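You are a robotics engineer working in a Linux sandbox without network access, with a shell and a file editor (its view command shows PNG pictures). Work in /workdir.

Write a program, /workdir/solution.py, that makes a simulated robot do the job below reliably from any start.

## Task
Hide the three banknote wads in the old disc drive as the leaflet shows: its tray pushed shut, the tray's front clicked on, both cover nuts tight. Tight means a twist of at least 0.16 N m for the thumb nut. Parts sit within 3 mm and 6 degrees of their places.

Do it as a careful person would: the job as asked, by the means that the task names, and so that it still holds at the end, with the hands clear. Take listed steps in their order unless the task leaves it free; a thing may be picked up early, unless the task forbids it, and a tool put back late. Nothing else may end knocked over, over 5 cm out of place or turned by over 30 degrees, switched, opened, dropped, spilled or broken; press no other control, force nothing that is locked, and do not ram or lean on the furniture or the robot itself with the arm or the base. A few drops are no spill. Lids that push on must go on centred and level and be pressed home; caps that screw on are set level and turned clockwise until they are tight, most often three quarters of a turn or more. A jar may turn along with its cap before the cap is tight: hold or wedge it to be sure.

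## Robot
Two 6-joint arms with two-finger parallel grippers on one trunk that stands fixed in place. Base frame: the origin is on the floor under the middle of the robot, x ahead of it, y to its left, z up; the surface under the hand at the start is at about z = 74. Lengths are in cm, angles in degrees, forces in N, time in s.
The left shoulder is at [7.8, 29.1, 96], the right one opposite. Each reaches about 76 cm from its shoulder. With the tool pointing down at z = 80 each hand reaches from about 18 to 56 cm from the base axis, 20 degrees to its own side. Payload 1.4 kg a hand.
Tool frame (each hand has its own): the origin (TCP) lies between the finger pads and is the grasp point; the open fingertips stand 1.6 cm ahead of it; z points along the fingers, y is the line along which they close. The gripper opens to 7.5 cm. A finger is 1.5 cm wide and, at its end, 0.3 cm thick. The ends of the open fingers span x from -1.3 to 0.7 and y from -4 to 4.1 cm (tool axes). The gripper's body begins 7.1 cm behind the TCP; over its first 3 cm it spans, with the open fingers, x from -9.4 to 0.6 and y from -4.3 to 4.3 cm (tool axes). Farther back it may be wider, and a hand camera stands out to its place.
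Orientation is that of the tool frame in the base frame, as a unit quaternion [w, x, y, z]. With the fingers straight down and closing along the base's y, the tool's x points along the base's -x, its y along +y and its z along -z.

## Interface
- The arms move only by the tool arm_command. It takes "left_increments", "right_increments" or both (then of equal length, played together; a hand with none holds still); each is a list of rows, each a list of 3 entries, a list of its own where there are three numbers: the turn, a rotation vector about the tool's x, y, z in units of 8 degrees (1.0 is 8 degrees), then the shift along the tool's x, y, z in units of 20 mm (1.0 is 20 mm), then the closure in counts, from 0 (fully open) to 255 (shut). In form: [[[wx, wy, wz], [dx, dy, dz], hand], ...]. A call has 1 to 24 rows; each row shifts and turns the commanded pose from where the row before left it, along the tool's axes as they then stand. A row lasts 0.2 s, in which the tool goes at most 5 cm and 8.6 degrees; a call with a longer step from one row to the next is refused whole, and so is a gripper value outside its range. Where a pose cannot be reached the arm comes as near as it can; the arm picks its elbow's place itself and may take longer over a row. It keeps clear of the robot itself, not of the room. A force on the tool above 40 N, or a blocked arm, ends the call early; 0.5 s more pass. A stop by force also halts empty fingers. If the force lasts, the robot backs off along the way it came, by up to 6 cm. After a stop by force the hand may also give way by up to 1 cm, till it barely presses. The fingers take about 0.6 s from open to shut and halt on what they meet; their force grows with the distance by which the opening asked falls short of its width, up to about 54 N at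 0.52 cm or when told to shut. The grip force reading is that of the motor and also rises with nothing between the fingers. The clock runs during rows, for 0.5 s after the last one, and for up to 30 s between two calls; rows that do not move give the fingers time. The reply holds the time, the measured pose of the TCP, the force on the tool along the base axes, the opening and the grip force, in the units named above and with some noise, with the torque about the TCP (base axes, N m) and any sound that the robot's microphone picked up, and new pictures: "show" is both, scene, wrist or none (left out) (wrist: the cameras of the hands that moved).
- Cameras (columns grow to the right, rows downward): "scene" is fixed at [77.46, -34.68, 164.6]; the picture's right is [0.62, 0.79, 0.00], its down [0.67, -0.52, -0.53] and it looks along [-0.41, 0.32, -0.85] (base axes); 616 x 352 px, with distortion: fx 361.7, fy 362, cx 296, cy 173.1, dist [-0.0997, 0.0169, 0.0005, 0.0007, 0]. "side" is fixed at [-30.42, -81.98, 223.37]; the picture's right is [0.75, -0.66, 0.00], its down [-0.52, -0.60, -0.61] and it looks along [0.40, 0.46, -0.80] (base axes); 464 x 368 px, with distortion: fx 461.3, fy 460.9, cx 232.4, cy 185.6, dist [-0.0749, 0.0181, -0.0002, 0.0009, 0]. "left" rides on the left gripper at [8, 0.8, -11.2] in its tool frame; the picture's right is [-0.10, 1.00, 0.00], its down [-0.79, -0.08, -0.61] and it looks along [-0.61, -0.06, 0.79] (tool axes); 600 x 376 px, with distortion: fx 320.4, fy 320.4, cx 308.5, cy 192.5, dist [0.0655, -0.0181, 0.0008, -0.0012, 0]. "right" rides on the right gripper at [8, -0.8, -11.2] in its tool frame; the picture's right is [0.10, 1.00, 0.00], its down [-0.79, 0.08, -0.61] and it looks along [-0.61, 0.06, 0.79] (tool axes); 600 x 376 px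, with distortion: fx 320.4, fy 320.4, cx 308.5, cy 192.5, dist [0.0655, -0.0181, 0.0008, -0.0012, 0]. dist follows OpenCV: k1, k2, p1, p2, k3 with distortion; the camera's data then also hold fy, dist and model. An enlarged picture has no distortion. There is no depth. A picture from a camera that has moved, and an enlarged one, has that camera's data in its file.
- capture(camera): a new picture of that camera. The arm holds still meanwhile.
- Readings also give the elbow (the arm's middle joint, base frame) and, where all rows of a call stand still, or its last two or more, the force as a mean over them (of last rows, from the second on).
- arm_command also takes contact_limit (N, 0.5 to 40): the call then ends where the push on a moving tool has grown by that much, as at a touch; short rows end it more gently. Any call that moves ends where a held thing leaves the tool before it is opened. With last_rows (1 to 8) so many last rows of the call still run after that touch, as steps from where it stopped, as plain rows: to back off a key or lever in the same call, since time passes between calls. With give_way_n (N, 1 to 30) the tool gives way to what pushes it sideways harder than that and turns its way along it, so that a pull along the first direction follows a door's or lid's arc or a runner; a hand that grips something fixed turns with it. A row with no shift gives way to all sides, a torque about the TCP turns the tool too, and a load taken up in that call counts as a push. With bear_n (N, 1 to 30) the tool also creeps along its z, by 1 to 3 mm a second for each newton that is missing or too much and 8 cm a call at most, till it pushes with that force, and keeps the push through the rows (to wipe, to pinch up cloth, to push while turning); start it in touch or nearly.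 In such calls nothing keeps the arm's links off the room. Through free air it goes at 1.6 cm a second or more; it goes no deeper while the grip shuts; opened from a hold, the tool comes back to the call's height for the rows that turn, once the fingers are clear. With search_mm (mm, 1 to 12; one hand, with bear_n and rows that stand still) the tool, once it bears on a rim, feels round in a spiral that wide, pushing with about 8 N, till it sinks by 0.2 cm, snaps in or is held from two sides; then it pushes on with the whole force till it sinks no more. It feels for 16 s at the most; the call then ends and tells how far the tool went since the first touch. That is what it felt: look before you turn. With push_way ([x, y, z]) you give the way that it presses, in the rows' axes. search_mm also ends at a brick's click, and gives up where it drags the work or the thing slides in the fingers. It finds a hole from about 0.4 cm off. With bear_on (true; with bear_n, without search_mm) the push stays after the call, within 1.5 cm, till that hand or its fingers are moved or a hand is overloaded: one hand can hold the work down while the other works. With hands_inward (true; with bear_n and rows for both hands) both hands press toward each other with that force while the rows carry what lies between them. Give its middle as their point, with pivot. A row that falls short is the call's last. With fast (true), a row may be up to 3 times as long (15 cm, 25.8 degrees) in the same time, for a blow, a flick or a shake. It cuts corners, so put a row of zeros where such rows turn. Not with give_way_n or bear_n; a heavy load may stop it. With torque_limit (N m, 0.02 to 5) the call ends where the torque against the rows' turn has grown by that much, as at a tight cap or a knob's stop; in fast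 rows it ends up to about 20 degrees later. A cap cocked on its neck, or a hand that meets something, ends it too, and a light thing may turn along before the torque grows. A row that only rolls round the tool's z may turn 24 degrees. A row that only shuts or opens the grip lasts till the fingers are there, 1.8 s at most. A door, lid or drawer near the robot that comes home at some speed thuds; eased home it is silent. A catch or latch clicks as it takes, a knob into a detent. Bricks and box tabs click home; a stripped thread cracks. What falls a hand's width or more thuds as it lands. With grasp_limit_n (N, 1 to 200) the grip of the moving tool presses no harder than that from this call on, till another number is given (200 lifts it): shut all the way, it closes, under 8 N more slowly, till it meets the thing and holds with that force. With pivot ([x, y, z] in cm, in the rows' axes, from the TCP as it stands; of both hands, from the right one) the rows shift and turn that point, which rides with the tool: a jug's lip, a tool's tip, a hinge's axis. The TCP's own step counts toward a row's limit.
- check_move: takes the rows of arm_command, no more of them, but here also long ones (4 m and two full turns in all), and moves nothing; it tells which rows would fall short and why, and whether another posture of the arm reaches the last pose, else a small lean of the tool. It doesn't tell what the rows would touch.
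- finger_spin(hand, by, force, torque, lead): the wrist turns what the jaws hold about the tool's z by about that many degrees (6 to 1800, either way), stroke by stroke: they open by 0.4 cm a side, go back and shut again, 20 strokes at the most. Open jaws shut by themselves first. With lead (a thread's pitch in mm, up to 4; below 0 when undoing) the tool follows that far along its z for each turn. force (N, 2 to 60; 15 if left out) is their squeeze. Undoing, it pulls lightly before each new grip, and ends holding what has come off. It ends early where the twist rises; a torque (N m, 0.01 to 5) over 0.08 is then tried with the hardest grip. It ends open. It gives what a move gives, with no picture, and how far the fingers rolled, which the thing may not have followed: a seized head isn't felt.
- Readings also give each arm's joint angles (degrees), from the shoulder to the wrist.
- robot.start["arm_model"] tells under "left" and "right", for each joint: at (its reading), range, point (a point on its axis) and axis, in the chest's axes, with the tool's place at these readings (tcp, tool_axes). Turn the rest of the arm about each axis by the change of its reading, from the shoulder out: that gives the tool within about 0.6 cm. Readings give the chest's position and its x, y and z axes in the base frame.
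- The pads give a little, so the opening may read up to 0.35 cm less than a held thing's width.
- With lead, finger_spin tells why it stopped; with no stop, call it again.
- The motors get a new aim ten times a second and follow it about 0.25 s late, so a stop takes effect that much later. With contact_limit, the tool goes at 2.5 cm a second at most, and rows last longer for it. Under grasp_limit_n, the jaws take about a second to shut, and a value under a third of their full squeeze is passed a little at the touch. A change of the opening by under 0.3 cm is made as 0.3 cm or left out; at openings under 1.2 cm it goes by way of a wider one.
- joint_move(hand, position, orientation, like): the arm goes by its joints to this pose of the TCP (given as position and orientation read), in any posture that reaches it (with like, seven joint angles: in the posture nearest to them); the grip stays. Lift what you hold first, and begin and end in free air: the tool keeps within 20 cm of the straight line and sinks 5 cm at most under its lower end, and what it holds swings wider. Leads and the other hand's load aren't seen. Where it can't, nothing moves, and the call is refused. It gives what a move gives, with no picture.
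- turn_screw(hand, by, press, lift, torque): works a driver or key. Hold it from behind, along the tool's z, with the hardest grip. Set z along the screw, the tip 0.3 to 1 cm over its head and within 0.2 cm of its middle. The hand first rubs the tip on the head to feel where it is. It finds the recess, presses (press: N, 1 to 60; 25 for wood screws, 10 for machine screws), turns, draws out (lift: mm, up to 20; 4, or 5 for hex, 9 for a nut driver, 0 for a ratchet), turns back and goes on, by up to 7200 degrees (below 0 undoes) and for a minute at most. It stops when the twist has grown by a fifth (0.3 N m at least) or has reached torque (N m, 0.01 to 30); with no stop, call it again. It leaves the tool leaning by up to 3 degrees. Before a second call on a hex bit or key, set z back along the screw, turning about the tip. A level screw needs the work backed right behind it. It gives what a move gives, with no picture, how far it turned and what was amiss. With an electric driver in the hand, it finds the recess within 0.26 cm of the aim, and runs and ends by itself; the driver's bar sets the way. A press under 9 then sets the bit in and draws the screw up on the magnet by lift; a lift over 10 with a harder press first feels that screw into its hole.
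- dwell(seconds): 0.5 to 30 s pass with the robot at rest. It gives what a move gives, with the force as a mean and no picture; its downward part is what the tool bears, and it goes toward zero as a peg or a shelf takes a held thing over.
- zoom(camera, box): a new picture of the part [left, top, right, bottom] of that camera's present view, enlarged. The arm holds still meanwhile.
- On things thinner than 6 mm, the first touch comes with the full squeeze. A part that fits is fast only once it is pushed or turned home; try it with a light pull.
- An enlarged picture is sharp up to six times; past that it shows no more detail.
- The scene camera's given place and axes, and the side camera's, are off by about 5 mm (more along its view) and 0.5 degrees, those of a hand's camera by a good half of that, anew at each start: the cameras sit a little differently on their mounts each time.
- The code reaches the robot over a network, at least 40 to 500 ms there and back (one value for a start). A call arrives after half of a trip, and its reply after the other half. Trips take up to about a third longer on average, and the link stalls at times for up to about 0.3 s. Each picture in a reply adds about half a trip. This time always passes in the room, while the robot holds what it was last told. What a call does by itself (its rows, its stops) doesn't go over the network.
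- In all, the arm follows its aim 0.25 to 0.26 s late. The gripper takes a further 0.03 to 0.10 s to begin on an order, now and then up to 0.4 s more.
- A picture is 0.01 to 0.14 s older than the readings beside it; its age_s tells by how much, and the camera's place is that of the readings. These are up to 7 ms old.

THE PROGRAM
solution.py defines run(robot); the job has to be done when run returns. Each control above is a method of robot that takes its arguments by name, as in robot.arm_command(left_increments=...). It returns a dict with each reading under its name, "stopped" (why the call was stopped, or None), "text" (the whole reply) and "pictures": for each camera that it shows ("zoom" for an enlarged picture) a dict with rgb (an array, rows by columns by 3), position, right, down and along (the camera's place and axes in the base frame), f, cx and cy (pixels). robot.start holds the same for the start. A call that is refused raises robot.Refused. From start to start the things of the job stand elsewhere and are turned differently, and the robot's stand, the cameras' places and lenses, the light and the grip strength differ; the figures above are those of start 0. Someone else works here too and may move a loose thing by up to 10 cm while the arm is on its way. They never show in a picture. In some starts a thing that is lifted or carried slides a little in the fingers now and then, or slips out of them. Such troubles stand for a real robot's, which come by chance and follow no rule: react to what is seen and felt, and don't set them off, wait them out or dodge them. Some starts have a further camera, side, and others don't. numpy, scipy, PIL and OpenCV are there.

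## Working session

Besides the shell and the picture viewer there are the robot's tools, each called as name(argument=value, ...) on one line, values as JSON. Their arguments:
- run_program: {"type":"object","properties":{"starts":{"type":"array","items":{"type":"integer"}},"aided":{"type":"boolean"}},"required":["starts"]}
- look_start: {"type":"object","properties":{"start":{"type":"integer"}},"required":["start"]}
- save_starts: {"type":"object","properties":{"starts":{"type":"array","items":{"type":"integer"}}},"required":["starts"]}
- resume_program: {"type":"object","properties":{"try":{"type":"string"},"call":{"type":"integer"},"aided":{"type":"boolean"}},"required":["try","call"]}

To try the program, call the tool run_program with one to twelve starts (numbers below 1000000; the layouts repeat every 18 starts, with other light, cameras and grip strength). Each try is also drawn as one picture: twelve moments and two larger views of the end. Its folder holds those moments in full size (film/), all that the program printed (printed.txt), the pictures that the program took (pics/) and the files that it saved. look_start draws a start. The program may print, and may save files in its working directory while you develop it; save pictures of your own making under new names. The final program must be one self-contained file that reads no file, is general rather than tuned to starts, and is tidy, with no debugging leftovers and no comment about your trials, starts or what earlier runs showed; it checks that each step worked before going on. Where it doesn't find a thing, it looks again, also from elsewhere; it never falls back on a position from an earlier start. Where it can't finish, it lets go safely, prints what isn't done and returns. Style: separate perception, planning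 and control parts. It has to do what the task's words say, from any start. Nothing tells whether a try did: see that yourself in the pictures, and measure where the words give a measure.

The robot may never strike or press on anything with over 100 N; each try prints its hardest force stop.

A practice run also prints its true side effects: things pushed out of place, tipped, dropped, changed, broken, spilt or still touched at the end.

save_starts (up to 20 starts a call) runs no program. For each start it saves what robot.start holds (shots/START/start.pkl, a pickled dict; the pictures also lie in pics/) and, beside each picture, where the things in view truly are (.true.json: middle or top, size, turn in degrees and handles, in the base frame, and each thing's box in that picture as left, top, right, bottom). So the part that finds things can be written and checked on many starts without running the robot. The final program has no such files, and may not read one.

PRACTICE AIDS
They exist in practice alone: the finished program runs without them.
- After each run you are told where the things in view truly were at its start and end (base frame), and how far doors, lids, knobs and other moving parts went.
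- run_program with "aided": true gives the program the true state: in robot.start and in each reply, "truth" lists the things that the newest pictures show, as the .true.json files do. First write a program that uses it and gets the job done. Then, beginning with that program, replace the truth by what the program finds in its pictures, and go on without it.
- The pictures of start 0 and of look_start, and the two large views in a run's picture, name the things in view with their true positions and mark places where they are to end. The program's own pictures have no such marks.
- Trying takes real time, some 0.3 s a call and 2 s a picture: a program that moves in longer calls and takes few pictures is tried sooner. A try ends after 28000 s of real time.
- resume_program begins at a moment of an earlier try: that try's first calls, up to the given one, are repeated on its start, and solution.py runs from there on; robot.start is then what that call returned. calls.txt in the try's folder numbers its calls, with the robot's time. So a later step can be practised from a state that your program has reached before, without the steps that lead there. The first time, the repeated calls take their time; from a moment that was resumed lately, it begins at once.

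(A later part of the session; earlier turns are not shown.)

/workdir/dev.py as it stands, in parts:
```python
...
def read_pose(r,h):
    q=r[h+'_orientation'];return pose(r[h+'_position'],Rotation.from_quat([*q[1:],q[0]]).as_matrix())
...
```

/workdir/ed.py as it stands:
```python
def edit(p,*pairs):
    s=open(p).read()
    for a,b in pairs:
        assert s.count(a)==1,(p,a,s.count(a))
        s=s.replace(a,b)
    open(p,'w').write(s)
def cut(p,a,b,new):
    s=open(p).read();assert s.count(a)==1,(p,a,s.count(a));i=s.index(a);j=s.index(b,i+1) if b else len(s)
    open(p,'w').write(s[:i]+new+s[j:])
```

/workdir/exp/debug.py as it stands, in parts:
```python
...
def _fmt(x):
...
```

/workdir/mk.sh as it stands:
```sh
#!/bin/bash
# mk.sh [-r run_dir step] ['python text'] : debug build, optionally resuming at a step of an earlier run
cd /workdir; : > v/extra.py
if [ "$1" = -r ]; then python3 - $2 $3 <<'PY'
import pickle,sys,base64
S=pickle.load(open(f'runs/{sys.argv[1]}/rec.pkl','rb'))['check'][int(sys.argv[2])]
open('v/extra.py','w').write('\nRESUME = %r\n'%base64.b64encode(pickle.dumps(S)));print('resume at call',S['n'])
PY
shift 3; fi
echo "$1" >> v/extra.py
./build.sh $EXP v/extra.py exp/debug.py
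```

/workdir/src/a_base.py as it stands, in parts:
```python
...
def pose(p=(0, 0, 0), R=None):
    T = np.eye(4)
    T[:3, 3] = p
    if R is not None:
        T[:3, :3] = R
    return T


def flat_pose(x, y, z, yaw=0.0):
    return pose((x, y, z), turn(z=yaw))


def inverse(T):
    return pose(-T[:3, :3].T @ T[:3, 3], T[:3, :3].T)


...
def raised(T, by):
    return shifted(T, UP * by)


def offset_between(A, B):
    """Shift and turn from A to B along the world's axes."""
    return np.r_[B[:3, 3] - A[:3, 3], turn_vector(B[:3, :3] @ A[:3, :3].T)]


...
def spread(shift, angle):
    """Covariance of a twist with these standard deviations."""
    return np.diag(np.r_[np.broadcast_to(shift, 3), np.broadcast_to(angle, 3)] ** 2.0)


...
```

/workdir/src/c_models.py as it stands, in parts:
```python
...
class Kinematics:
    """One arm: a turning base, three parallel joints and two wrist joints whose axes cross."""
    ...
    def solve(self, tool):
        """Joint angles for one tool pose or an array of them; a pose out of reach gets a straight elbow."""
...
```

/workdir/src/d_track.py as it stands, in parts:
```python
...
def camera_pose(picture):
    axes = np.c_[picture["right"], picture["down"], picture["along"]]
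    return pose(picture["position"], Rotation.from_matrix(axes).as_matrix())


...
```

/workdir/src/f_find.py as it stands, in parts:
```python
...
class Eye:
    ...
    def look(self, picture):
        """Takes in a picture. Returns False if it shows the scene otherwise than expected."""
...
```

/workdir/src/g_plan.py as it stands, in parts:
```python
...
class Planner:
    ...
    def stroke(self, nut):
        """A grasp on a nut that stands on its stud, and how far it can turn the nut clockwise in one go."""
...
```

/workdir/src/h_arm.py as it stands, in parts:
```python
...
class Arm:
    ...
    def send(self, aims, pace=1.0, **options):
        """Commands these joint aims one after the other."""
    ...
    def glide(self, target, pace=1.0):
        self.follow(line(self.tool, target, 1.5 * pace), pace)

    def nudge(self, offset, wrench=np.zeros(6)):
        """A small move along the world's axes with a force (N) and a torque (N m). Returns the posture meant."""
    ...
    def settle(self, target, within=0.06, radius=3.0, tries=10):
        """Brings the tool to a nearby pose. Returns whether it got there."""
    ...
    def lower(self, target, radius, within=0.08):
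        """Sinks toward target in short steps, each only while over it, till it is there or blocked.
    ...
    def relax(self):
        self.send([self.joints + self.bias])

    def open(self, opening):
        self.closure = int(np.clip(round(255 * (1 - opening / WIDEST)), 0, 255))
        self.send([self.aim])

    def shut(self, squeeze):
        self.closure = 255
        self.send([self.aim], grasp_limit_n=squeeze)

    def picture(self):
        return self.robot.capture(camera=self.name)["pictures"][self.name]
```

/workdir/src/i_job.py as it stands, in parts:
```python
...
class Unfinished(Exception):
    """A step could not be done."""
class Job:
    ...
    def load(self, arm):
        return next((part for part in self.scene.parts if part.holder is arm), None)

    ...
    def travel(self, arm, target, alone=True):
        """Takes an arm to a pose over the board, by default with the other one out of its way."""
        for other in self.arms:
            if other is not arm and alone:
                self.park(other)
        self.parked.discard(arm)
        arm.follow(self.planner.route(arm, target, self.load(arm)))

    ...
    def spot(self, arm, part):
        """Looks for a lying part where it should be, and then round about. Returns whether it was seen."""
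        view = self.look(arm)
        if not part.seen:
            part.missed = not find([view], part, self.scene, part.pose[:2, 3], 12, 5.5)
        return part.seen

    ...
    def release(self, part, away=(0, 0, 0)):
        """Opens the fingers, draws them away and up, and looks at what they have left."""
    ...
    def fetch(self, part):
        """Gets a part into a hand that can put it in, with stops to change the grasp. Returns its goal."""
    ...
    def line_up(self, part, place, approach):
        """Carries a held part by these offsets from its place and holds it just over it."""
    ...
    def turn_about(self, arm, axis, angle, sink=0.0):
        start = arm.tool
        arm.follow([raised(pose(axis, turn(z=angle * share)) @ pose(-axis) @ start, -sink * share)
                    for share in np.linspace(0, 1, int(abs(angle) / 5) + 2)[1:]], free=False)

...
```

```bash
cd /workdir && cat > an10.py <<'EOF'
from dev import *
for run in sys.argv[1:]:
    R=pickle.load(open(f'runs/{run}/rec.pkl','rb'))
    S=R['start']
    if 'pictures' not in S: continue
    nominal={h:inverse(read_pose(S,h))@camera_pose(S['pictures'][h]) for h in ('left','right')}
    K={h:Kinematics(S['arm_model'][h],pose(S["chest position"], np.transpose(S["chest axes"]))) for h in nominal}
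    last=S;D=[]
    for k,(n,kw,r) in enumerate(R['calls']):
        if n=='arm_command': last=r
        if n=='capture' and kw['camera'] in nominal:
            h=kw['camera'];T=camera_pose(r['pictures'][h])@inverse(nominal[h]);d=offset_between(read_pose(last,h),T)
            D.append(np.linalg.norm(d[:3]))
            if D[-1]>.08: print(run,k+1,h,d,K[h].solve(T)-K[h].solve(read_pose(last,h)),len(R['calls'][k-1][1].get(h+'_increments',[])))
    print(run,len(D),np.percentile(D,[50,75,90,97,100]))
EOF
ls runs; python3 an10.py 016_start12 016_start0 017_start12 017_start0
```

```text
002_start1
003_start0
004_start0
005_start0
006_start0
007_start1
007_start12
008_start2
009_start7
010_start0
010_start12
010_start5
011_start0
012_start0
013_start0
015_start12
016_start0
016_start12
017_start0
017_start12
018_start12
019_start12
020_start12
016_start12 43 left [0.03 0.11 0.02 0.19 0.13 0.  ] [-0.2   0.09 -0.18  0.3   0.12 -0.21] 3
016_start12 47 left [0.03 0.13 0.   0.2  0.11 0.06] [-0.23  0.09 -0.15  0.26  0.13 -0.18] 3
016_start12 54 left [ 0.02  0.15  0.03  0.2   0.03 -0.01] [-0.25 -0.05 -0.05  0.24  0.15 -0.27] 4
016_start12 101 right [-0.15 -0.02 -0.07  0.07  0.22 -0.09] [-0.08 -0.03  0.28 -0.02 -0.01  0.  ] 3
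016_start12 106 right [-0.1   0.03  0.01 -0.04  0.16  0.04] [ 0.03 -0.1   0.21  0.04  0.09 -0.  ] 3
016_start12 116 right [-0.1   0.02 -0.    0.01  0.13  0.01] [-0.   -0.12  0.26 -0.01  0.03 -0.01] 4
016_start12 118 right [-0.08  0.03  0.04 -0.    0.15 -0.01] [ 0.06 -0.04 -0.    0.17 -0.06  0.07] 15
016_start12 122 right [-0.07  0.09  0.09 -0.01  0.08  0.06] [ 0.13 -0.05 -0.12  0.24 -0.03  0.07] 1
016_start12 124 right [-0.09  0.03  0.   -0.01  0.16  0.04] [ 0.06 -0.    0.03  0.12 -0.06  0.02] 1
016_start12 128 right [-0.09  0.06 -0.    0.03  0.08 -0.03] [ 0.09 -0.05  0.13 -0.01 -0.06  0.11] 1
016_start12 139 right [-0.08  0.04  0.01  0.02  0.2  -0.02] [ 0.05  0.05 -0.07  0.19 -0.11  0.07] 1
016_start12 202 right [-0.11 -0.   -0.02 -0.02  0.19 -0.06] [-0.04 -0.    0.12  0.06  0.08  0.02] 3
016_start12 265 left [ 0.04  0.1  -0.02  0.28 -0.01 -0.01] [-0.05  0.12 -0.18  0.3   0.15 -0.07] 1
016_start12 272 right [ 0.17  0.16 -0.02  0.18 -0.02 -0.05] [-0.14  0.32 -0.4  -0.09 -0.09 -0.09] 19
016_start12 274 right [ 0.16  0.18 -0.    0.23 -0.03  0.04] [-0.11  0.29 -0.38 -0.14 -0.11 -0.15] 3
016_start12 283 left [0.04 0.1  0.01 0.25 0.04 0.03] [-0.07  0.08 -0.19  0.35  0.08 -0.05] 6
016_start12 288 right [ 0.15  0.02  0.04  0.09 -0.13  0.09] [-0.13  0.04 -0.18 -0.01  0.05 -0.22] 2
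016_start12 295 left [ 0.05  0.1   0.02  0.2   0.01 -0.04] [-0.08  0.03 -0.1   0.27  0.08 -0.12] 20
016_start12 302 right [ 0.15  0.16  0.01  0.2  -0.18  0.08] [-0.05  0.19 -0.26 -0.21  0.04 -0.13] 7
016_start12 304 right [ 0.17  0.02  0.05  0.   -0.01 -0.06] [-0.18  0.18 -0.42  0.23  0.01 -0.12] 20
016_start12 306 right [-0.1   0.03 -0.02 -0.06  0.1  -0.09] [ 0.14  0.02  0.03  0.08 -0.01  0.24] 24
016_start12 310 left [ 0.07  0.06  0.01  0.2  -0.07 -0.02] [-0.05  0.1  -0.21  0.26  0.16 -0.08] 6
016_start12 318 right [ 0.18  0.16  0.02  0.21 -0.05  0.04] [-0.15  0.25 -0.39 -0.09 -0.08 -0.19] 7
016_start12 320 right [ 0.15  0.17  0.01  0.24 -0.07  0.07] [-0.09  0.23 -0.31 -0.17 -0.08 -0.16] 2
016_start12 329 left [0.05 0.12 0.01 0.29 0.11 0.03] [-0.11  0.13 -0.29  0.48  0.04 -0.08] 6
016_start12 334 right [ 0.15  0.03  0.04  0.07 -0.11  0.04] [-0.13  0.07 -0.24  0.04  0.04 -0.16] 2
016_start12 342 left [0.04 0.09 0.02 0.26 0.13 0.  ] [-0.09  0.15 -0.35  0.5   0.01 -0.09] 6
016_start12 347 right [ 0.15  0.02  0.01 -0.02 -0.15 -0.02] [-0.1   0.13 -0.24  0.03  0.13 -0.08] 2
016_start12 349 right [ 0.16  0.01  0.03 -0.07 -0.12 -0.06] [-0.14  0.15 -0.32  0.14  0.14 -0.07] 3
016_start12 355 right [ 0.18  0.    0.04  0.11 -0.25  0.05] [-0.16 -0.06 -0.05 -0.14  0.12 -0.2 ] 2
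016_start12 365 left [ 0.05  0.09 -0.04  0.29 -0.01  0.04] [-0.05  0.15 -0.2   0.3   0.15 -0.02] 5
016_start12 369 right [ 0.15  0.01  0.06  0.05 -0.08  0.07] [-0.15  0.05 -0.25  0.11  0.04 -0.22] 16
016_start12 375 left [ 0.06  0.12 -0.01  0.26  0.   -0.06] [-0.09  0.06 -0.11  0.29  0.12 -0.16] 6
016_start12 379 right [ 0.18  0.01  0.01  0.09 -0.09  0.04] [-0.21  0.12 -0.23 -0.01  0.02 -0.25] 16
016_start12 385 left [0.04 0.1  0.02 0.29 0.11 0.04] [-0.09  0.15 -0.35  0.51  0.04 -0.05] 6
016_start12 392 right [ 0.14  0.15  0.    0.13 -0.04  0.08] [-0.08  0.26 -0.35 -0.05 -0.04 -0.16] 19
016_start12 394 right [ 0.14  0.2   0.01  0.23 -0.04  0.01] [-0.07  0.29 -0.41 -0.1  -0.1  -0.08] 2
016_start12 403 left [ 0.07  0.09 -0.02  0.21  0.    0.01] [-0.09  0.1  -0.15  0.25  0.1  -0.09] 5
016_start12 410 right [ 0.16  0.17 -0.01  0.28 -0.11 -0.02] [-0.1   0.23 -0.29 -0.24 -0.07 -0.08] 19
016_start12 412 right [ 0.15  0.16  0.04  0.29 -0.06  0.01] [-0.13  0.18 -0.33 -0.14 -0.11 -0.14] 3
016_start12 421 left [0.06 0.12 0.02 0.21 0.05 0.  ] [-0.12  0.03 -0.1   0.3   0.05 -0.12] 5
016_start12 425 right [ 0.15  0.01  0.    0.03 -0.19 -0.01] [-0.12  0.06 -0.12 -0.09  0.13 -0.1 ] 16
016_start12 427 right [ 0.1  -0.05 -0.02  0.1  -0.15 -0.05] [-0.16 -0.06  0.14 -0.24  0.05 -0.12] 3
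016_start12 440 right [ 0.15  0.04  0.04  0.06 -0.06 -0.05] [-0.14  0.09 -0.3   0.12  0.01 -0.1 ] 3
016_start12 450 left [0.05 0.12 0.03 0.23 0.05 0.02] [-0.1   0.02 -0.12  0.34  0.06 -0.09] 5
016_start12 455 right [ 0.15  0.01  0.04 -0.   -0.09  0.08] [-0.13  0.11 -0.27  0.11  0.08 -0.2 ] 2
016_start12 461 left [ 0.05  0.11  0.01  0.3   0.05 -0.02] [-0.08  0.13 -0.28  0.45  0.1  -0.11] 6
016_start12 465 right [ 0.15  0.01  0.03  0.02 -0.12 -0.01] [-0.14  0.08 -0.22  0.05  0.09 -0.12] 16
016_start12 467 right [ 0.13  0.04  0.02  0.02 -0.24  0.03] [-0.04  0.03 -0.13 -0.07  0.17 -0.07] 3
016_start12 480 right [ 0.13 -0.01  0.01  0.12 -0.06 -0.02] [-0.19  0.01 -0.08 -0.06 -0.03 -0.17] 3
016_start12 487 right [ 0.18  0.14 -0.01  0.2  -0.14  0.  ] [-0.06  0.24 -0.44 -0.04 -0.02 -0.07] 16
016_start12 493 right [ 0.13  0.17 -0.    0.24 -0.09 -0.07] [-0.06  0.23 -0.3  -0.17 -0.06  0.01] 19
016_start12 495 right [ 0.14  0.18  0.04  0.14 -0.09 -0.06] [-0.03  0.3  -0.46 -0.   -0.01  0.02] 3
016_start12 504 left [ 0.06  0.06  0.03  0.23  0.07 -0.06] [-0.09  0.18 -0.41  0.49  0.04 -0.15] 5
016_start12 508 right [ 0.16  0.02  0.02  0.   -0.19 -0.1 ] [-0.12  0.11 -0.22 -0.02  0.14 -0.02] 16
016_start12 510 right [ 0.14  0.01  0.02  0.03 -0.11 -0.02] [-0.13  0.07 -0.2   0.03  0.06 -0.11] 3
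016_start12 523 right [ 0.15  0.01  0.01  0.08 -0.11 -0.08] [-0.16  0.06 -0.16 -0.03  0.04 -0.08] 3
016_start12 532 right [ 0.16  0.16 -0.01  0.3  -0.04  0.02] [-0.09  0.25 -0.47 -0.02 -0.13 -0.15] 1
016_start12 538 right [ 0.16  0.18  0.04  0.17 -0.03 -0.01] [-0.09  0.3  -0.5   0.04 -0.07 -0.07] 19
016_start12 540 right [ 0.14  0.22  0.01  0.15 -0.13  0.07] [ 0.01  0.34 -0.44 -0.1   0.03 -0.06] 2
016_start12 549 left [ 0.08  0.09 -0.01  0.3   0.06 -0.  ] [-0.1   0.22 -0.39  0.48  0.09 -0.11] 6
016_start12 553 right [ 0.15  0.01  0.01  0.02 -0.15 -0.01] [-0.12  0.08 -0.17 -0.03  0.11 -0.11] 16
016_start12 555 right [ 0.13 -0.01 -0.01  0.03 -0.05  0.05] [-0.14  0.1  -0.15 -0.    0.03 -0.2 ] 3
016_start12 568 right [ 0.16  0.02  0.05  0.08 -0.11  0.  ] [-0.16  0.02 -0.21  0.06  0.03 -0.16] 3
016_start12 576 left [ 0.07  0.11 -0.01  0.25  0.06 -0.04] [-0.12  0.13 -0.22  0.36  0.07 -0.17] 6
016_start12 580 right [ 0.16 -0.01  0.01  0.02 -0.2  -0.04] [-0.15  0.05 -0.12 -0.07  0.15 -0.11] 16
016_start12 586 left [ 0.04  0.11 -0.02  0.34  0.05  0.01] [-0.07  0.16 -0.28  0.45  0.12 -0.06] 6
016_start12 590 right [ 0.17 -0.02  0.04 -0.07 -0.12 -0.05] [-0.17  0.13 -0.28  0.13  0.14 -0.12] 16
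016_start12 598 left [ 0.07  0.1   0.01  0.23  0.1  -0.04] [-0.13  0.13 -0.28  0.43  0.02 -0.16] 5
016_start12 602 right [ 0.15  0.02  0.03  0.04 -0.14 -0.01] [-0.12  0.09 -0.22  0.01  0.08 -0.11] 16
016_start12 604 right [ 0.11  0.03  0.03  0.14 -0.12 -0.01] [-0.11 -0.03 -0.07 -0.09  0.   -0.1 ] 3
016_start12 617 right [ 0.1  -0.    0.02  0.04 -0.11  0.03] [-0.1  -0.   -0.07 -0.03  0.07 -0.13] 4
016_start12 625 left [ 0.02  0.1   0.    0.24  0.15 -0.08] [-0.09  0.09 -0.21  0.42 -0.02 -0.17] 6
016_start12 629 right [ 0.15  0.04  0.02  0.01 -0.1   0.06] [-0.1   0.15 -0.3   0.08  0.08 -0.16] 16
016_start12 637 left [ 0.04  0.11  0.03  0.27  0.13 -0.01] [-0.11  0.12 -0.31  0.5   0.01 -0.12] 5
016_start12 641 right [ 0.14  0.02  0.01  0.04 -0.09  0.01] [-0.13  0.12 -0.22  0.01  0.04 -0.14] 16
016_start12 649 left [ 0.05  0.12  0.02  0.28  0.07 -0.03] [-0.1   0.09 -0.22  0.43  0.07 -0.14] 5
016_start12 653 right [ 0.16  0.03  0.   -0.06 -0.09  0.03] [-0.12  0.23 -0.36  0.12  0.11 -0.14] 16
016_start12 655 right [ 0.2  -0.01  0.02  0.03 -0.12 -0.02] [-0.22  0.11 -0.24  0.03  0.07 -0.2 ] 3
016_start12 668 right [ 0.12  0.02  0.01  0.02 -0.02  0.03] [-0.13  0.11 -0.24  0.1   0.01 -0.16] 3
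016_start12 678 left [ 0.06  0.11  0.    0.3   0.12 -0.  ] [-0.11  0.18 -0.36  0.51  0.03 -0.12] 5
016_start12 682 right [ 0.15  0.01  0.04  0.05 -0.08 -0.06] [-0.18  0.08 -0.24  0.07  0.03 -0.12] 16
016_start12 684 right [ 0.16  0.01  0.01  0.07 -0.1  -0.02] [-0.18  0.09 -0.19 -0.01  0.04 -0.16] 3
016_start12 697 right [ 0.11  0.01  0.03  0.13 -0.19  0.05] [-0.09 -0.08  0.02 -0.17  0.07 -0.14] 3
016_start12 699 right [ 0.17  0.02  0.03  0.08 -0.15  0.05] [-0.16  0.08 -0.21 -0.03  0.07 -0.21] 6
016_start12 164 [0.09 0.15 0.18 0.24 0.26]
016_start0 111 right [-0.06 -0.11  0.02 -0.09  0.01  0.02] [-0.12 -0.13  0.16 -0.03  0.09 -0.14] 15
016_start0 113 right [-0.11 -0.09  0.01 -0.03  0.18 -0.06] [-0.11 -0.08  0.13  0.12  0.05 -0.05] 3
016_start0 117 right [-0.12 -0.08  0.01 -0.04  0.19 -0.02] [-0.1  -0.09  0.15  0.12  0.05 -0.07] 2
016_start0 121 right [-0.11 -0.1   0.01  0.04  0.12 -0.03] [-0.16 -0.11  0.2   0.03 -0.03 -0.12] 5
016_start0 123 right [-0.11 -0.1  -0.01 -0.06  0.05  0.03] [-0.01 -0.35  0.67 -0.24  0.02 -0.04] 15
016_start0 126 right [-0.08 -0.04  0.05 -0.09  0.13 -0.08] [ 0.02 -0.11  0.1   0.17 -0.    0.1 ] 1
016_start0 130 right [-0.11 -0.08  0.03  0.06  0.12  0.08] [-0.04 -0.32  0.57 -0.18 -0.12 -0.12] 1
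016_start0 134 right [-0.11 -0.11  0.01  0.06  0.13  0.04] [-0.07 -0.35  0.67 -0.24 -0.12 -0.1 ] 1
016_start0 145 right [-0.13 -0.09  0.03  0.02  0.07  0.05] [-0.02 -0.41  0.74 -0.28 -0.06 -0.07] 1
016_start0 157 right [-0.12 -0.1   0.01  0.02  0.2  -0.02] [-0.05 -0.3   0.56 -0.12 -0.13 -0.03] 6
016_start0 204 right [ 0.02 -0.07  0.05 -0.01  0.07 -0.  ] [-0.1   0.03 -0.15  0.2  -0.02 -0.1 ] 1
016_start0 220 right [ 0.03 -0.05  0.06  0.09 -0.01  0.02] [-0.17 -0.05 -0.11  0.15 -0.12 -0.17] 4
016_start0 240 left [ 0.04  0.06  0.04 -0.   -0.1  -0.01] [-0.08 -0.15  0.09 -0.02  0.07 -0.09] 1
016_start0 243 left [-0.11  0.04  0.03  0.03  0.31  0.02] [-0.01 -0.04 -0.03  0.3  -0.21  0.  ] 20
016_start0 249 right [-0.04  0.2   0.06  0.21  0.06  0.  ] [ 0.14  0.09 -0.35  0.12 -0.16  0.14] 1
016_start0 251 right [-0.03  0.2   0.07  0.17  0.13 -0.02] [ 0.1   0.13 -0.46  0.26 -0.21  0.12] 3
016_start0 256 right [-0.03  0.17  0.09  0.13  0.06  0.  ] [ 0.11  0.05 -0.37  0.24 -0.12  0.11] 3
016_start0 259 right [-0.03  0.22  0.06  0.24  0.04  0.03] [ 0.14  0.08 -0.33  0.08 -0.17  0.11] 5
016_start0 276 right [-0.17 -0.09  0.02 -0.06  0.23 -0.01] [-0.01 -0.2   0.28  0.15 -0.06 -0.01] 1
016_start0 279 right [-0.05  0.2   0.06  0.24  0.09  0.01] [ 0.19 -0.01 -0.17  0.13 -0.25  0.19] 24
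016_start0 308 right [ 0.02  0.15  0.06  0.18  0.06 -0.02] [ 0.11  0.07 -0.29  0.18 -0.18  0.14] 1
016_start0 311 right [-0.14 -0.08  0.05 -0.06  0.08  0.01] [-0.01 -0.37  0.57 -0.11  0.03 -0.01] 17
016_start0 325 right [ 0.02 -0.08 -0.02  0.06 -0.11 -0.04] [-0.13  0.14 -0.03 -0.22 -0.11  0.  ] 12
016_start0 327 right [-0.02 -0.07 -0.07  0.    0.23 -0.06] [-0.11  0.04 -0.06  0.28 -0.03 -0.06] 5
016_start0 64 [0.06 0.13 0.17 0.21 0.23]
017_start12 51 left [0.08 0.11 0.03 0.33 0.07 0.01] [-0.11  0.24 -0.52  0.63  0.12 -0.1 ] 1
017_start12 55 right [ 0.19 -0.    0.02  0.13 -0.12 -0.  ] [-0.23  0.05 -0.17 -0.06  0.01 -0.22] 16
017_start12 57 right [ 0.16  0.   -0.    0.04 -0.12  0.01] [-0.16  0.1  -0.17 -0.04  0.07 -0.16] 3
017_start12 61 right [ 0.15 -0.01  0.03  0.08 -0.12 -0.  ] [-0.18 -0.   -0.12 -0.02  0.04 -0.18] 3
017_start12 65 right [ 0.17  0.02  0.05 -0.01 -0.06 -0.02] [-0.17  0.14 -0.37  0.19  0.05 -0.14] 5
017_start12 68 right [-0.04  0.17  0.    0.17  0.25 -0.02] [ 0.25  0.12 -0.13  0.27 -0.16  0.27] 15
017_start12 80 right [-0.05  0.18 -0.01  0.11  0.1  -0.07] [ 0.29 -0.01  0.07  0.04 -0.1   0.35] 5
017_start12 84 right [ 0.19  0.03  0.02  0.06 -0.11  0.07] [-0.03  0.22 -0.38  0.04 -0.03 -0.1 ] 1
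017_start12 86 right [ 0.15  0.02 -0.    0.09 -0.14 -0.02] [-0.07  0.14 -0.24 -0.05 -0.06 -0.04] 3
017_start12 90 right [ 0.16  0.02  0.03  0.01 -0.09  0.06] [-0.01  0.12 -0.32  0.1   0.01 -0.08] 4
017_start12 96 right [ 0.15  0.01  0.03  0.04 -0.11 -0.01] [-0.05  0.13 -0.29  0.05 -0.02 -0.04] 4
017_start12 167 left [-0.04  0.07 -0.02  0.02  0.12 -0.08] [-0.09  0.03 -0.02  0.18 -0.04 -0.18] 21
017_start12 169 left [-0.01  0.1   0.01  0.06  0.14 -0.04] [-0.13  0.04 -0.11  0.28 -0.01 -0.18] 3
017_start12 179 left [-0.02  0.09 -0.03  0.07  0.18 -0.06] [-0.11  0.12 -0.15  0.28 -0.01 -0.18] 4
017_start12 181 left [-0.05  0.07 -0.03  0.09  0.22 -0.07] [-0.05  0.04 -0.05  0.25 -0.12 -0.08] 16
017_start12 185 left [ 0.01  0.12 -0.04  0.02  0.14  0.03] [-0.13 -0.06  0.18  0.01 -0.12 -0.07] 1
017_start12 201 left [-0.01  0.11 -0.01  0.17  0.14 -0.06] [-0.08  0.02 -0.06  0.29 -0.03 -0.15] 1
017_start12 221 left [-0.02  0.07 -0.04  0.09  0.11 -0.01] [-0.05 -0.02  0.09  0.08 -0.03 -0.05] 6
017_start12 224 right [ 0.15 -0.    0.01  0.08 -0.14  0.  ] [-0.13  0.12 -0.2  -0.07 -0.03 -0.14] 22
017_start12 226 right [ 0.16  0.02  0.02  0.04 -0.08  0.  ] [-0.08  0.17 -0.31  0.06 -0.01 -0.08] 3
017_start12 230 right [ 0.14  0.04  0.02  0.09 -0.09 -0.02] [-0.04  0.1  -0.25  0.03 -0.06 -0.02] 3
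017_start12 235 right [ 0.18 -0.01  0.01 -0.01 -0.17 -0.01] [-0.11  0.16 -0.24 -0.07  0.06 -0.1 ] 4
017_start12 237 right [ 0.18  0.14 -0.01  0.18  0.02  0.02] [-0.11  0.41 -0.73  0.19 -0.13 -0.13] 19
017_start12 240 right [ 0.19  0.15  0.05  0.26 -0.09  0.11] [-0.11  0.19 -0.49 -0.01 -0.08 -0.23] 1
017_start12 243 right [ 0.15  0.12  0.05  0.29 -0.05 -0.03] [-0.11  0.13 -0.38 -0.03 -0.13 -0.08] 1
017_start12 254 right [ 0.18  0.15  0.06  0.21 -0.14  0.01] [-0.08  0.21 -0.52  0.04 -0.01 -0.09] 1
017_start12 277 right [ 0.18  0.14 -0.    0.19 -0.08  0.07] [-0.1   0.27 -0.49 -0.01 -0.05 -0.18] 1
017_start12 279 right [ 0.14  0.02  0.05  0.13 -0.05 -0.01] [-0.13  0.18 -0.5   0.18 -0.02 -0.13] 11
017_start12 283 right [ 0.19  0.03  0.04  0.09 -0.09  0.07] [-0.14  0.44 -0.97  0.38  0.04 -0.2 ] 5
017_start12 287 left [ 0.07 -0.02 -0.04  0.13 -0.12  0.  ] [ 0.03  0.15 -0.18  0.01  0.18  0.02] 2
017_start12 290 left [ 0.08 -0.04  0.02 -0.11 -0.19  0.02] [-0.01 -0.01  0.01 -0.21  0.03  0.01] 2
017_start12 301 left [ 0.08 -0.01  0.02 -0.   -0.23  0.01] [-0.01 -0.04  0.02 -0.16  0.13 -0.01] 7
017_start12 333 left [ 0.09 -0.03  0.04 -0.02 -0.13 -0.05] [-0.02  0.06 -0.21  0.03  0.06 -0.08] 7
017_start12 365 left [ 0.1   0.05  0.02 -0.06 -0.11  0.14] [-0.13 -0.04  0.03 -0.11  0.02  0.01] 7
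017_start12 373 left [ 0.09 -0.04  0.02  0.03 -0.22 -0.04] [ 0.03  0.04 -0.13 -0.06  0.15 -0.03] 7
017_start12 383 left [ 0.08 -0.03  0.01  0.03 -0.15 -0.02] [ 0.02  0.07 -0.15 -0.03  0.11 -0.01] 7
017_start12 424 left [ 0.08 -0.02  0.03 -0.01 -0.22  0.04] [ 0.01 -0.03 -0.03 -0.12  0.13  0.04] 7
017_start12 435 left [ 0.08 -0.    0.05  0.07 -0.21  0.09] [ 0.02 -0.04 -0.08 -0.01  0.19  0.09] 3
017_start12 441 right [ 0.18  0.09 -0.01  0.11 -0.   -0.04] [-0.    0.37 -0.42  0.   -0.11  0.02] 1
017_start12 443 right [ 0.19  0.06 -0.01  0.04 -0.18 -0.05] [ 0.02  0.19 -0.28 -0.13  0.    0.07] 3
017_start12 449 right [ 0.18  0.08  0.01  0.08 -0.09 -0.15] [ 0.01  0.2  -0.35 -0.02 -0.07  0.16] 3
017_start12 454 right [ 0.21  0.11  0.02  0.21 -0.23 -0.04] [-0.    0.17 -0.28 -0.17 -0.14  0.02] 4
017_start12 457 right [ 0.14 -0.05  0.01 -0.01 -0.16 -0.03] [-0.1   0.13 -0.25  0.01  0.08 -0.1 ] 2
017_start12 460 right [ 0.11 -0.07  0.02 -0.05 -0.06 -0.11] [-0.11  0.16 -0.35  0.17  0.07 -0.02] 1
017_start12 462 right [ 0.16 -0.03 -0.04  0.02 -0.07 -0.1 ] [-0.12  0.3  -0.48  0.11  0.02 -0.03] 1
017_start12 470 right [ 0.1  -0.03 -0.01 -0.05  0.01 -0.05] [-0.08  0.27 -0.5   0.26  0.02 -0.04] 1
017_start12 481 right [ 0.1  -0.03  0.    0.02  0.04 -0.03] [-0.1   0.27 -0.52  0.28 -0.06 -0.06] 1
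017_start12 500 right [ 0.14 -0.02  0.    0.05 -0.06  0.03] [-0.11  0.25 -0.47  0.16 -0.05 -0.14] 1
017_start12 523 left [-0.04 -0.16 -0.02  0.06 -0.06 -0.14] [ 0.2   0.21 -0.34  0.13  0.1   0.05] 7
017_start12 615 left [-0.02 -0.12  0.01  0.05 -0.05 -0.11] [ 0.14  0.15 -0.31  0.15  0.07  0.02] 7
017_start12 626 left [ 0.02 -0.11  0.01  0.08 -0.04 -0.08] [ 0.12  0.3  -0.57  0.29  0.1   0.02] 7
017_start12 635 left [ 0.04 -0.08 -0.02  0.03 -0.02  0.02] [ 0.06  0.29 -0.49  0.23  0.05  0.07] 7
017_start12 91 [0.09 0.16 0.2  0.23 0.25]
017_start0 56 left [-0.12  0.02  0.03  0.08  0.31  0.02] [ 0.03  0.   -0.09  0.35 -0.17  0.04] 18
017_start0 61 right [-0.05  0.19  0.05  0.17  0.02 -0.03] [ 0.16  0.11 -0.33  0.1  -0.11  0.19] 4
017_start0 63 right [-0.05  0.17  0.04  0.17  0.02  0.02] [ 0.14  0.06 -0.24  0.06 -0.11  0.12] 3
017_start0 67 right [-0.03  0.22  0.03  0.2   0.14 -0.09] [ 0.11  0.19 -0.49  0.21 -0.23  0.2 ] 3
017_start0 72 right [-0.04  0.2   0.09  0.17 -0.    0.02] [ 0.17  0.04 -0.35  0.16 -0.09  0.15] 5
017_start0 92 right [0.03 0.16 0.09 0.16 0.05 0.04] [ 0.11  0.09 -0.37  0.24 -0.16  0.1 ] 1
017_start0 98 right [ 0.01 -0.07  0.04 -0.07  0.04 -0.01] [-0.07 -0.02 -0.05  0.15  0.05 -0.06] 13
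017_start0 150 right [-0.04 -0.08  0.04  0.03  0.03 -0.15] [-0.22 -0.08 -0.02  0.12 -0.04 -0.07] 0
017_start0 161 right [ 0.03 -0.08  0.01 -0.02  0.01 -0.02] [-0.11 -0.   -0.02  0.04  0.01 -0.1 ] 14
017_start0 177 right [ 0.02 -0.08  0.03 -0.   -0.01  0.01] [-0.1  -0.07  0.05  0.02  0.01 -0.12] 14
017_start0 46 [0.05 0.07 0.15 0.22 0.23]
```

```bash
cd /workdir && python3 - <<'EOF'
from ed import *
cut('src/h_arm.py','    def picture(self):',None,'''    def picture(self):
        """A picture from the hand's camera, with fresh readings. The joints' leads are eased so that none slips later."""
        self.send([self.aim - 0.5 * self.lean * self.PLAY], show="wrist")
        return self.reply["pictures"][self.name]
''')
EOF
cat > exp/nut3.py <<'EOF'

def _truth(job, arm, tag=''):
    r = job.robot.capture(camera=arm.name)
    for t in r.get('truth', []):
        if 'nut' in t['name'] and t['centre'][2] > 77: print('   TRUTH', tag, np.round(np.array(t['centre']) - (43.3, -7, 74.8), 2), t['yaw'], t['tilt'], np.round(np.array(t['foot_top_z']) - 74.8, 2), 'F', arm.reply[arm.name + '_contact_force'], arm.reply[arm.name + '_wrist_torque'], 'tool', _fmt(arm.tool), 'op', arm.opening, arm.reply[arm.name + '_grip_force'], [x['centre'] for x in r['truth'] if x['name'] == 'old disc drive'])

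def _exp(self, nut):
    place, arm = self.fetch(nut), nut.holder
    def hold(yaw, force, dz=-0.03):
        target = place @ flat_pose(0, 0, 0, yaw) @ inverse(nut.pose)
        offset = offset_between(arm.tool, target); offset[2] = dz
        arm.nudge(offset, np.r_[0, 0, -force, 0, 0, 0])
    for k, angle in enumerate((0, 8, 16, 32, 48)):
        self.line_up(nut, place, nut.approach[-1 if k else 0:])
        arm.lower(raised(place, 0.4) @ inverse(nut.pose), 0)
        hold(0, 4); hold(0, 4)
        _truth(self, arm, 'lowered')
        for yaw in range(-8, -angle - 1, -8): hold(yaw, 4)
        _truth(self, arm, f'turned {angle}')
        z = arm.tool[2, 3]
        for f in (0, -2, -3.5):
            hold(-angle, f, 0.15); print('rise', arm.tool[2, 3] - z)
            if arm.tool[2, 3] - z > .4: break
        else:
            _truth(self, arm, 'caught'); break
    self.release(nut)
    self.spot(arm, nut)
    grasp, heading, span = self.planner.stroke(nut)
    arm = grasp.arm
    def tool(): return flat_pose(*nut.goal[:2, 3], nut.pose[2, 3], heading) @ grasp.tool
    self.travel(arm, raised(tool(), 2)); self.look(arm); arm.open(grasp.wide); arm.glide(tool())
    for _ in range(20):
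        self.look(arm)
        arm.settle(tool(), 0.12, 1, 3)
        arm.shut(10)
        self.turn_about(arm, place[:3, 3], -span, 0.15)
        _truth(self, arm, 'stroke')
        arm.relax(); arm.open(grasp.wide)
        nut.doubt = nut.doubt + spread((0.01, 0.01, 0.1), 0.1)
        self.turn_about(arm, place[:3, 3], span)
    raise Unfinished('exp done')
Job.screw_on = _exp
Job.clear_hands = lambda self: None
EOF
EXP=exp/nut3.py ./mk.sh -r 017_start12 8 'LAST=8'
```

```text
resume at call 221
2010 solution.py
```

resume_program(try="017_start12", call=221, aided=true)

```text
start 12: the program ran to its end; ended at 952 s after 509 calls; force stops 0; side effects: none; picture: runs/021_start12/film.png
truly, at the start (base frame, cm): green banknote wad middle [28.7, 23.5, 75.3], turned 134.0 degrees; green banknote wad middle [30.6, 14.5, 75.3], turned -90.0 degrees; dummy circuit card middle [47.3, -40.5, 76.1], turned -90.0 degrees; slim banknote wad middle [32.3, -40.0, 75.8], turned -90.0 degrees; drive cover middle [45.3, 18.1, 76.1], turned -90.0 degrees; tray front middle [29.2, -7.0, 75.6], turned 180.0 degrees; thumb nut middle [29.3, -20.5, 75.5], turned -90.0 degrees; thumb nut middle [29.3, -26.5, 75.5], turned -90.0 degrees; old drive tray middle [43.3, -22.8, 78.0], slid to 12.5 (shut 0.0, open 12.5); blue parts board middle [39.8, -10.0, 74.8], turned -90.0 degrees; old disc drive middle [43.3, -7.0, 77.3], turned -90.0 degrees; disc drive leaflet middle [70.6, -10.9, 87.3], turned -86.0 degrees
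truly, at the end (base frame, cm): green banknote wad middle [28.6, 23.6, 75.3], turned 135.0 degrees; green banknote wad middle [30.5, 14.6, 75.3], turned -90.0 degrees; dummy circuit card middle [47.3, -40.4, 76.1], turned -90.0 degrees; slim banknote wad middle [32.3, -39.9, 75.8], turned -90.0 degrees; drive cover middle [43.5, -6.6, 79.6], turned -92.0 degrees; tray front middle [43.2, -17.5, 78.3], turned -92.0 degrees; thumb nut middle [29.2, -20.4, 75.5], turned -90.0 degrees; thumb nut middle [38.5, 1.9, 80.7], turned -35.0 degrees; old disc drive middle [43.5, -6.8, 77.8], turned -92.0 degrees; old drive tray middle [43.4, -10.1, 78.3], slid to 0.0 (shut 0.0, open 12.5); blue parts board middle [39.7, -9.9, 74.8], turned -90.0 degrees; disc drive leaflet middle [70.6, -10.9, 87.3], turned -86.0 degrees
truly, parts that move: old drive tray slides from 0 (shut) to 125 (open) mm: 125 at the start, 0 to 125 on the way, 0 at the end
 thing left the tool; the commanded pose is now the measured one
Traceback (most recent call last):
  File "solution.py", line 1495, in persist
    return step()
  File "solution.py", line 2000, in g
    _D['check'][k] = dict(_state(self), step=k); print('=====', k, name, 'call', _n(), 'cpu %.0f' % _time.process_time()); f()
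                                                                                                                           ~^^
  File "solution.py", line 1488, in <lambda>
    ("first nut tight", lambda: self.screw_on(near_nut)),
                                ~~~~~~~~~~~~~^^^^^^^^^^
  File "solution.py", line 1947, in g
    try: r = f(*a, **k)
             ~^^^^^^^^^
  File "solution.py", line 1880, in _exp
    self.line_up(nut, place, nut.approach[-1 if k else 0:])
    ~~~~~~~~~~~~^^^^^^^^^^^^^^^^^^^^^^^^^^^^^^^^^^^^^^^^^^^
  File "solution.py", line 1947, in g
    try: r = f(*a, **k)
             ~^^^^^^^^^
  File "solution.py", line 1694, in line_up
    self.look(arm)
    ~~~~~~~~~^^^^^
  File "solution.py", line 1530, in look
    raise Mishap("the drive is not seen where it should be")
<run_path>.Mishap: the drive is not seen where it should be

During handling of the above exception, another exception occurred:

Traceback (most recent call last):
  File "solution.py", line 2007, in run
    try: _inner_run(rec)
         ~~~~~~~~~~^^^^^
  File "solution.py", line 1862, in run
    job.persist(steps_left[0][1])
    ~~~~~~~~~~~^^^^^^^^^^^^^^^^^^
  File "solution.py", line 1498, in persist
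    self.regroup()
    ~~~~~~~~~~~~^^
  File "solution.py", line 1947, in g
    try: r = f(*a, **k)
             ~^^^^^^^^^
  File "solution.py", line 1509, in regroup
    arm.glide(raised(arm.tool, max(3.0, 11 - arm.tool[2, 3])))
    ~~~~~~~~~^^^^^^^^^^^^^^^^^^^^^^^^^^^^^^^^^^^^^^^^^^^^^^^^^
  File "solution.py", line 1363, in glide
    self.follow(line(self.tool, target, 1.5 * pace), pace)
    ~~~~~~~~~~~^^^^^^^^^^^^^^^^^^^^^^^^^^^^^^^^^^^^^^^^^^^
  File "solution.py", line 1358, in follow
    self.send(aims, pace)
    ~~~~~~~~~^^^^^^^^^^^^
  File "solution.py", line 1976, in _send2
    r = _send(self, aims, *a, **k); _D.setdefault('path', []).append((_n(), self.name, self.tool, self.joints, self.aim, self.opening)); return r
  File "solution.py", line 1342, in send
    raise Mishap(self.reply["stopped"])
<run_path>.Mishap: stopped in row 3 (left hand): the held thing left the tool; the commanded pose is now the measured one

===== end 730 cpu 14
```

```bash
cd /workdir && cut -c1-200 $(ls -d runs/* | tail -1)/printed.txt | grep "TRUTH\|rise\|stroke\|SOUND\|STOP\|Error\|lower" | head -64
```

```text
 251    lower [-5.18 8.70 6.84 y149.9 t179.5] 0 -> 0.38 (9) [-0.14  0.12 -0.38  0.31 -0.25  0.19]
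   TRUTH lowered [-5.1  8.8  5.9] -32.0 9 [5.  6.8] F [0.0, 1.6, 2.0] [-0.02, 0.01, 0.05] tool [-5.24 8.76 7.25 y150.0 t179.3] op 2.24 16.2 [[43.2, -6.9, 77.3]]
   TRUTH turned 0 [-5.1  8.8  5.9] -32.0 9 [5.  6.8] F [0.0, 1.6, 2.0] [-0.02, 0.01, 0.05] tool [-5.24 8.76 7.25 y150.0 t179.3] op 2.24 16.2 [[43.2, -6.9, 77.3]]
rise 0.023811755508247323
rise 0.5119086098917505
 279    lower [-5.34 8.79 6.72 y149.9 t171.7] 0 -> 0.45 (12) [-0.03 -0.03 -0.45  0.01 -0.11  0.2 ]
   TRUTH lowered [-5.4  9.   5.9] -29.0 6 [5.  6.8] F [0.2, 0.5, 4.4] [-0.02, -0.04, 0.02] tool [-5.19 8.69 7.20 y149.7 t171.9] op 2.24 16.0 [[43.2, -6.9, 77.3]]
   TRUTH turned 8 [-5.3  9.1  5.9] -37.0 6 [5.  6.8] F [-2.4, -4.3, 4.0] [-0.06, -0.05, 0.01] tool [-5.22 8.81 7.18 y142.1 t171.7] op 2.24 16.3 [[43.2, -6.9, 77.3]]
rise 0.10239430305476471
rise 0.9812104366253305
 300    lower [-5.36 8.80 6.72 y149.9 t172.5] 0 -> 0.54 (5) [-0.07  0.05 -0.54  0.03 -0.01  0.11]
   TRUTH lowered [-5.4  9.   5.9] -29.0 5 [5.  6.8] F [-3.4, -3.6, 2.9] [0.01, -0.06, 0.02] tool [-5.26 8.60 7.20 y149.7 t172.4] op 2.24 15.7 [[43.2, -6.9, 77.3]]
   TRUTH turned 16 [-5.3  9.   5.9] -45.0 5 [5.  6.8] F [0.0, -0.2, 4.1] [-0.03, 0.0, 0.03] tool [-5.30 8.96 7.26 y134.2 t172.6] op 2.24 16.6 [[43.2, -6.9, 77.3]]
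rise 0.09279314910350234
rise 0.8440061646161308
 359    lower [-5.35 8.79 6.73 y149.9 t173.2] 0 -> 0.66 (24) [-0.07  0.02 -0.66  0.25  0.37  0.25]
   TRUTH lowered [-5.4  8.8  5.7] -31.0 0 [5.  6.5] F [1.7, -0.5, 4.3] [-0.09, -0.06, 0.0] tool [-5.33 8.80 7.18 y149.9 t173.4] op 2.24 16.1 [[43.2, -6.8, 77.3]]
   TRUTH turned 32 [-5.4  8.9  5.7] -63.0 0 [5.  6.5] F [0.8, -2.2, 2.7] [-0.07, 0.11, 0.07] tool [-5.42 8.93 7.18 y118.3 t173.1] op 2.24 15.6 [[43.1, -6.8, 77.3]]
rise 0.0387725904714582
rise 0.07913057290689629
rise 0.10977189836066348
   TRUTH caught [-5.4  8.9  5.7] -63.0 0 [5.  6.5] F [3.3, 1.2, -6.2] [0.01, 0.09, 0.02] tool [-5.35 9.00 7.29 y118.3 t172.9] op 2.24 15.7 [[43.1, -6.8, 77.4]]
 375    stroke thumb nut -> (<left p0 h-0 w2.3> 60 150) (0) 
   TRUTH stroke [-5.3  8.9  5.7] 150.0 0 [4.9 6.4] F [2.4, -2.7, 0.4] [0.06, 0.0, 0.05] tool [-5.28 8.76 7.12 y-89.5 t179.8] op 2.31 12.8 [[43.2, -6.9, 77.3]]
   TRUTH stroke [-5.2  8.8  5.7] 1.0 0 [4.9 6.4] F [2.4, -2.5, 0.4] [0.06, -0.05, 0.07] tool [-5.25 8.94 7.13 y-89.5 t179.5] op 2.31 13.7 [[43.2, -6.9, 77.3]]
   TRUTH stroke [-5.2  8.8  5.6] -148.0 0 [4.9 6.4] F [1.4, -1.3, 0.8] [0.0, 0.03, 0.07] tool [-5.27 8.94 6.95 y-89.2 t179.2] op 2.31 13.1 [[43.2, -6.9, 77.3]]
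   TRUTH stroke [-5.2  8.8  5.6] 61.0 0 [4.8 6.3] F [2.4, -2.0, 1.3] [-0.03, 0.01, 0.08] tool [-5.27 8.78 7.19 y-89.7 t179.6] op 2.28 11.9 [[43.2, -6.9, 77.3]]
   TRUTH stroke [-5.2  8.8  5.5] -89.0 0 [4.8 6.3] F [1.1, 0.6, -0.3] [0.02, 0.01, 0.09] tool [-5.33 8.93 6.86 y-89.4 t179.5] op 2.24 10.9 [[43.2, -6.9, 77.3]]
   TRUTH stroke [-5.2  8.8  5.5] 127.0 0 [4.7 6.2] F [3.7, -2.9, 0.1] [0.01, 0.06, 0.03] tool [-5.33 8.79 7.10 y-89.3 t179.8] op 2.24 8.9 [[43.2, -6.9, 77.3]]
   TRUTH stroke [-5.2  8.8  5.4] -18.0 0 [4.7 6.2] F [2.6, -2.9, 0.3] [-0.03, -0.04, 0.04] tool [-5.31 8.83 6.86 y-89.2 t179.5] op 2.24 11.5 [[43.2, -6.9, 77.3]]
   TRUTH stroke [-5.2  8.8  5.4] -162.0 0 [4.7 6.2] F [2.9, -2.5, 0.3] [-0.01, 0.05, 0.03] tool [-5.29 8.89 6.97 y-89.6 t179.5] op 2.24 10.5 [[43.2, -6.9, 77.3]]
   TRUTH stroke [-5.2  8.8  5.4] 55.0 0 [4.6 6.1] F [2.4, -1.5, 0.5] [-0.02, 0.02, 0.07] tool [-5.29 8.86 6.80 y-89.0 t179.5] op 2.24 5.7 [[43.2, -6.9, 77.3]]
   TRUTH stroke [-5.2  8.8  5.3] -89.0 0 [4.6 6.1] F [2.7, -1.7, 1.1] [0.0, 0.0, 0.03] tool [-5.32 8.90 6.69 y-89.4 t179.3] op 2.24 12.8 [[43.2, -6.9, 77.3]]
   TRUTH stroke [-5.2  8.8  5.3] 126.0 0 [4.5 6. ] F [2.0, -2.4, 1.6] [0.05, 0.08, 0.07] tool [-5.30 8.91 6.58 y-89.8 t179.5] op 2.24 12.1 [[43.2, -6.9, 77.3]]
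   TRUTH stroke [-5.2  8.8  5.2] -18.0 0 [4.5 6. ] F [4.1, -3.5, 0.6] [0.04, 0.15, 0.03] tool [-5.34 8.86 6.75 y-89.7 t179.2] op 2.24 11.8 [[43.2, -6.9, 77.3]]
   TRUTH stroke [-5.2  8.8  5.2] -162.0 0 [4.5 6. ] F [3.1, -1.8, 1.1] [0.04, 0.03, 0.05] tool [-5.31 8.77 6.72 y-89.8 t179.5] op 2.24 12.2 [[43.2, -6.9, 77.3]]
   TRUTH stroke [-5.2  8.8  5.2] 54.0 0 [4.4 5.9] F [2.0, -3.6, 2.0] [0.08, -0.05, 0.08] tool [-5.31 8.77 6.48 y-89.6 t179.5] op 2.24 12.5 [[43.2, -6.9, 77.3]]
   TRUTH stroke [-5.2  8.8  5.1] -39.0 0 [4.4 5.9] F [0.8, -2.6, 1.3] [-0.04, -0.04, 0.13] tool [-5.31 8.60 6.23 y-88.4 t179.6] op 2.31 11.8 [[43.2, -6.9, 77.3]]
 548      STOPPED stopped in row 24 (left hand): the held thing left the tool; the commanded pose is now the measured one
 590    lower [-5.40 8.59 7.08 y29.9 t173.8] 0 -> 0.54 (5) [-0.15 -0.09 -0.54 -0.06 -0.09 -0.1 ]
   TRUTH lowered [-5.   9.   5.9] -7.0 3 [5.1 6.7] F [2.9, -3.6, -1.2] [0.04, 0.04, -0.01] tool [-5.30 8.69 7.70 y30.0 t174.0] op 2.24 16.0 [[43.2, -6.8, 77.8]]
   TRUTH turned 0 [-5.   9.   5.9] -7.0 3 [5.1 6.7] F [2.9, -3.6, -1.2] [0.04, 0.04, -0.01] tool [-5.30 8.69 7.70 y30.0 t174.0] op 2.24 16.0 [[43.2, -6.8, 77.8]]
rise -0.011744770876463306
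rise 0.11162435115548686
rise 0.4820742474541291
 613    lower [-5.41 8.59 7.11 y29.9 t172.9] 0 -> 0.50 (6) [-0.02 -0.05 -0.5  -0.1  -0.2  -0.06]
   TRUTH lowered [-5.   9.   5.9] -6.0 3 [5.1 6.7] F [1.1, 0.4, 0.0] [0.04, 0.08, -0.02] tool [-5.39 8.66 7.56 y30.1 t173.1] op 2.24 16.1 [[43.2, -6.8, 77.8]]
   TRUTH turned 8 [-5.   9.   5.9] -14.0 3 [5.1 6.7] F [-2.9, 1.7, 0.8] [0.02, 0.03, 0.06] tool [-5.52 8.64 7.55 y22.3 t173.1] op 2.24 16.1 [[43.2, -6.8, 77.8]]
rise 0.0541247548616024
rise 0.434282288779273
 657    lower [-5.42 8.59 7.14 y29.9 t172.1] 0 -> 0.57 (5) [ 0.12  0.11 -0.57  0.15  0.    0.14]
   TRUTH lowered [-5.   9.   5.9] -6.0 3 [5.1 6.7] F [0.0, 1.1, 0.3] [0.0, -0.01, 0.0] tool [-5.50 8.62 7.63 y29.9 t172.1] op 2.24 16.1 [[43.2, -6.7, 77.8]]
   TRUTH turned 16 [-5.   9.   5.9] -22.0 3 [5.1 6.7] F [-4.0, 3.2, -0.7] [-0.09, -0.08, 0.08] tool [-5.49 8.77 7.63 y14.3 t172.2] op 2.24 15.6 [[43.2, -6.7, 77.8]]
rise 0.08931762418353273
rise 0.3219228086180852
rise 0.9709670241205579
 717    lower [-5.39 8.61 7.20 y29.9 t171.3] 0 -> 0.63 (15) [ 0.14  0.09 -0.63  0.   -0.39  0.05]
   TRUTH lowered [-5.   9.   5.9] -6.0 3 [5.1 6.7] F [-3.5, 2.7, 0.7] [0.01, -0.01, 0.04] tool [-5.49 8.65 7.71 y29.8 t171.6] op 2.24 15.7 [[43.2, -6.8, 77.8]]
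   TRUTH turned 32 [-5.   9.   5.9] -34.0 3 [5.1 6.8] F [-2.4, 2.2, 0.7] [-0.04, 0.09, 0.19] tool [-5.45 8.81 7.77 y-1.2 t171.5] op 2.24 16.8 [[43.2, -6.8, 77.8]]
rise 0.04261124931828597
rise 0.33801338230674727
rise 0.6807727483171915
 730    STOPPED stopped in row 3 (left hand): the held thing left the tool; the commanded pose is now the measured one
```

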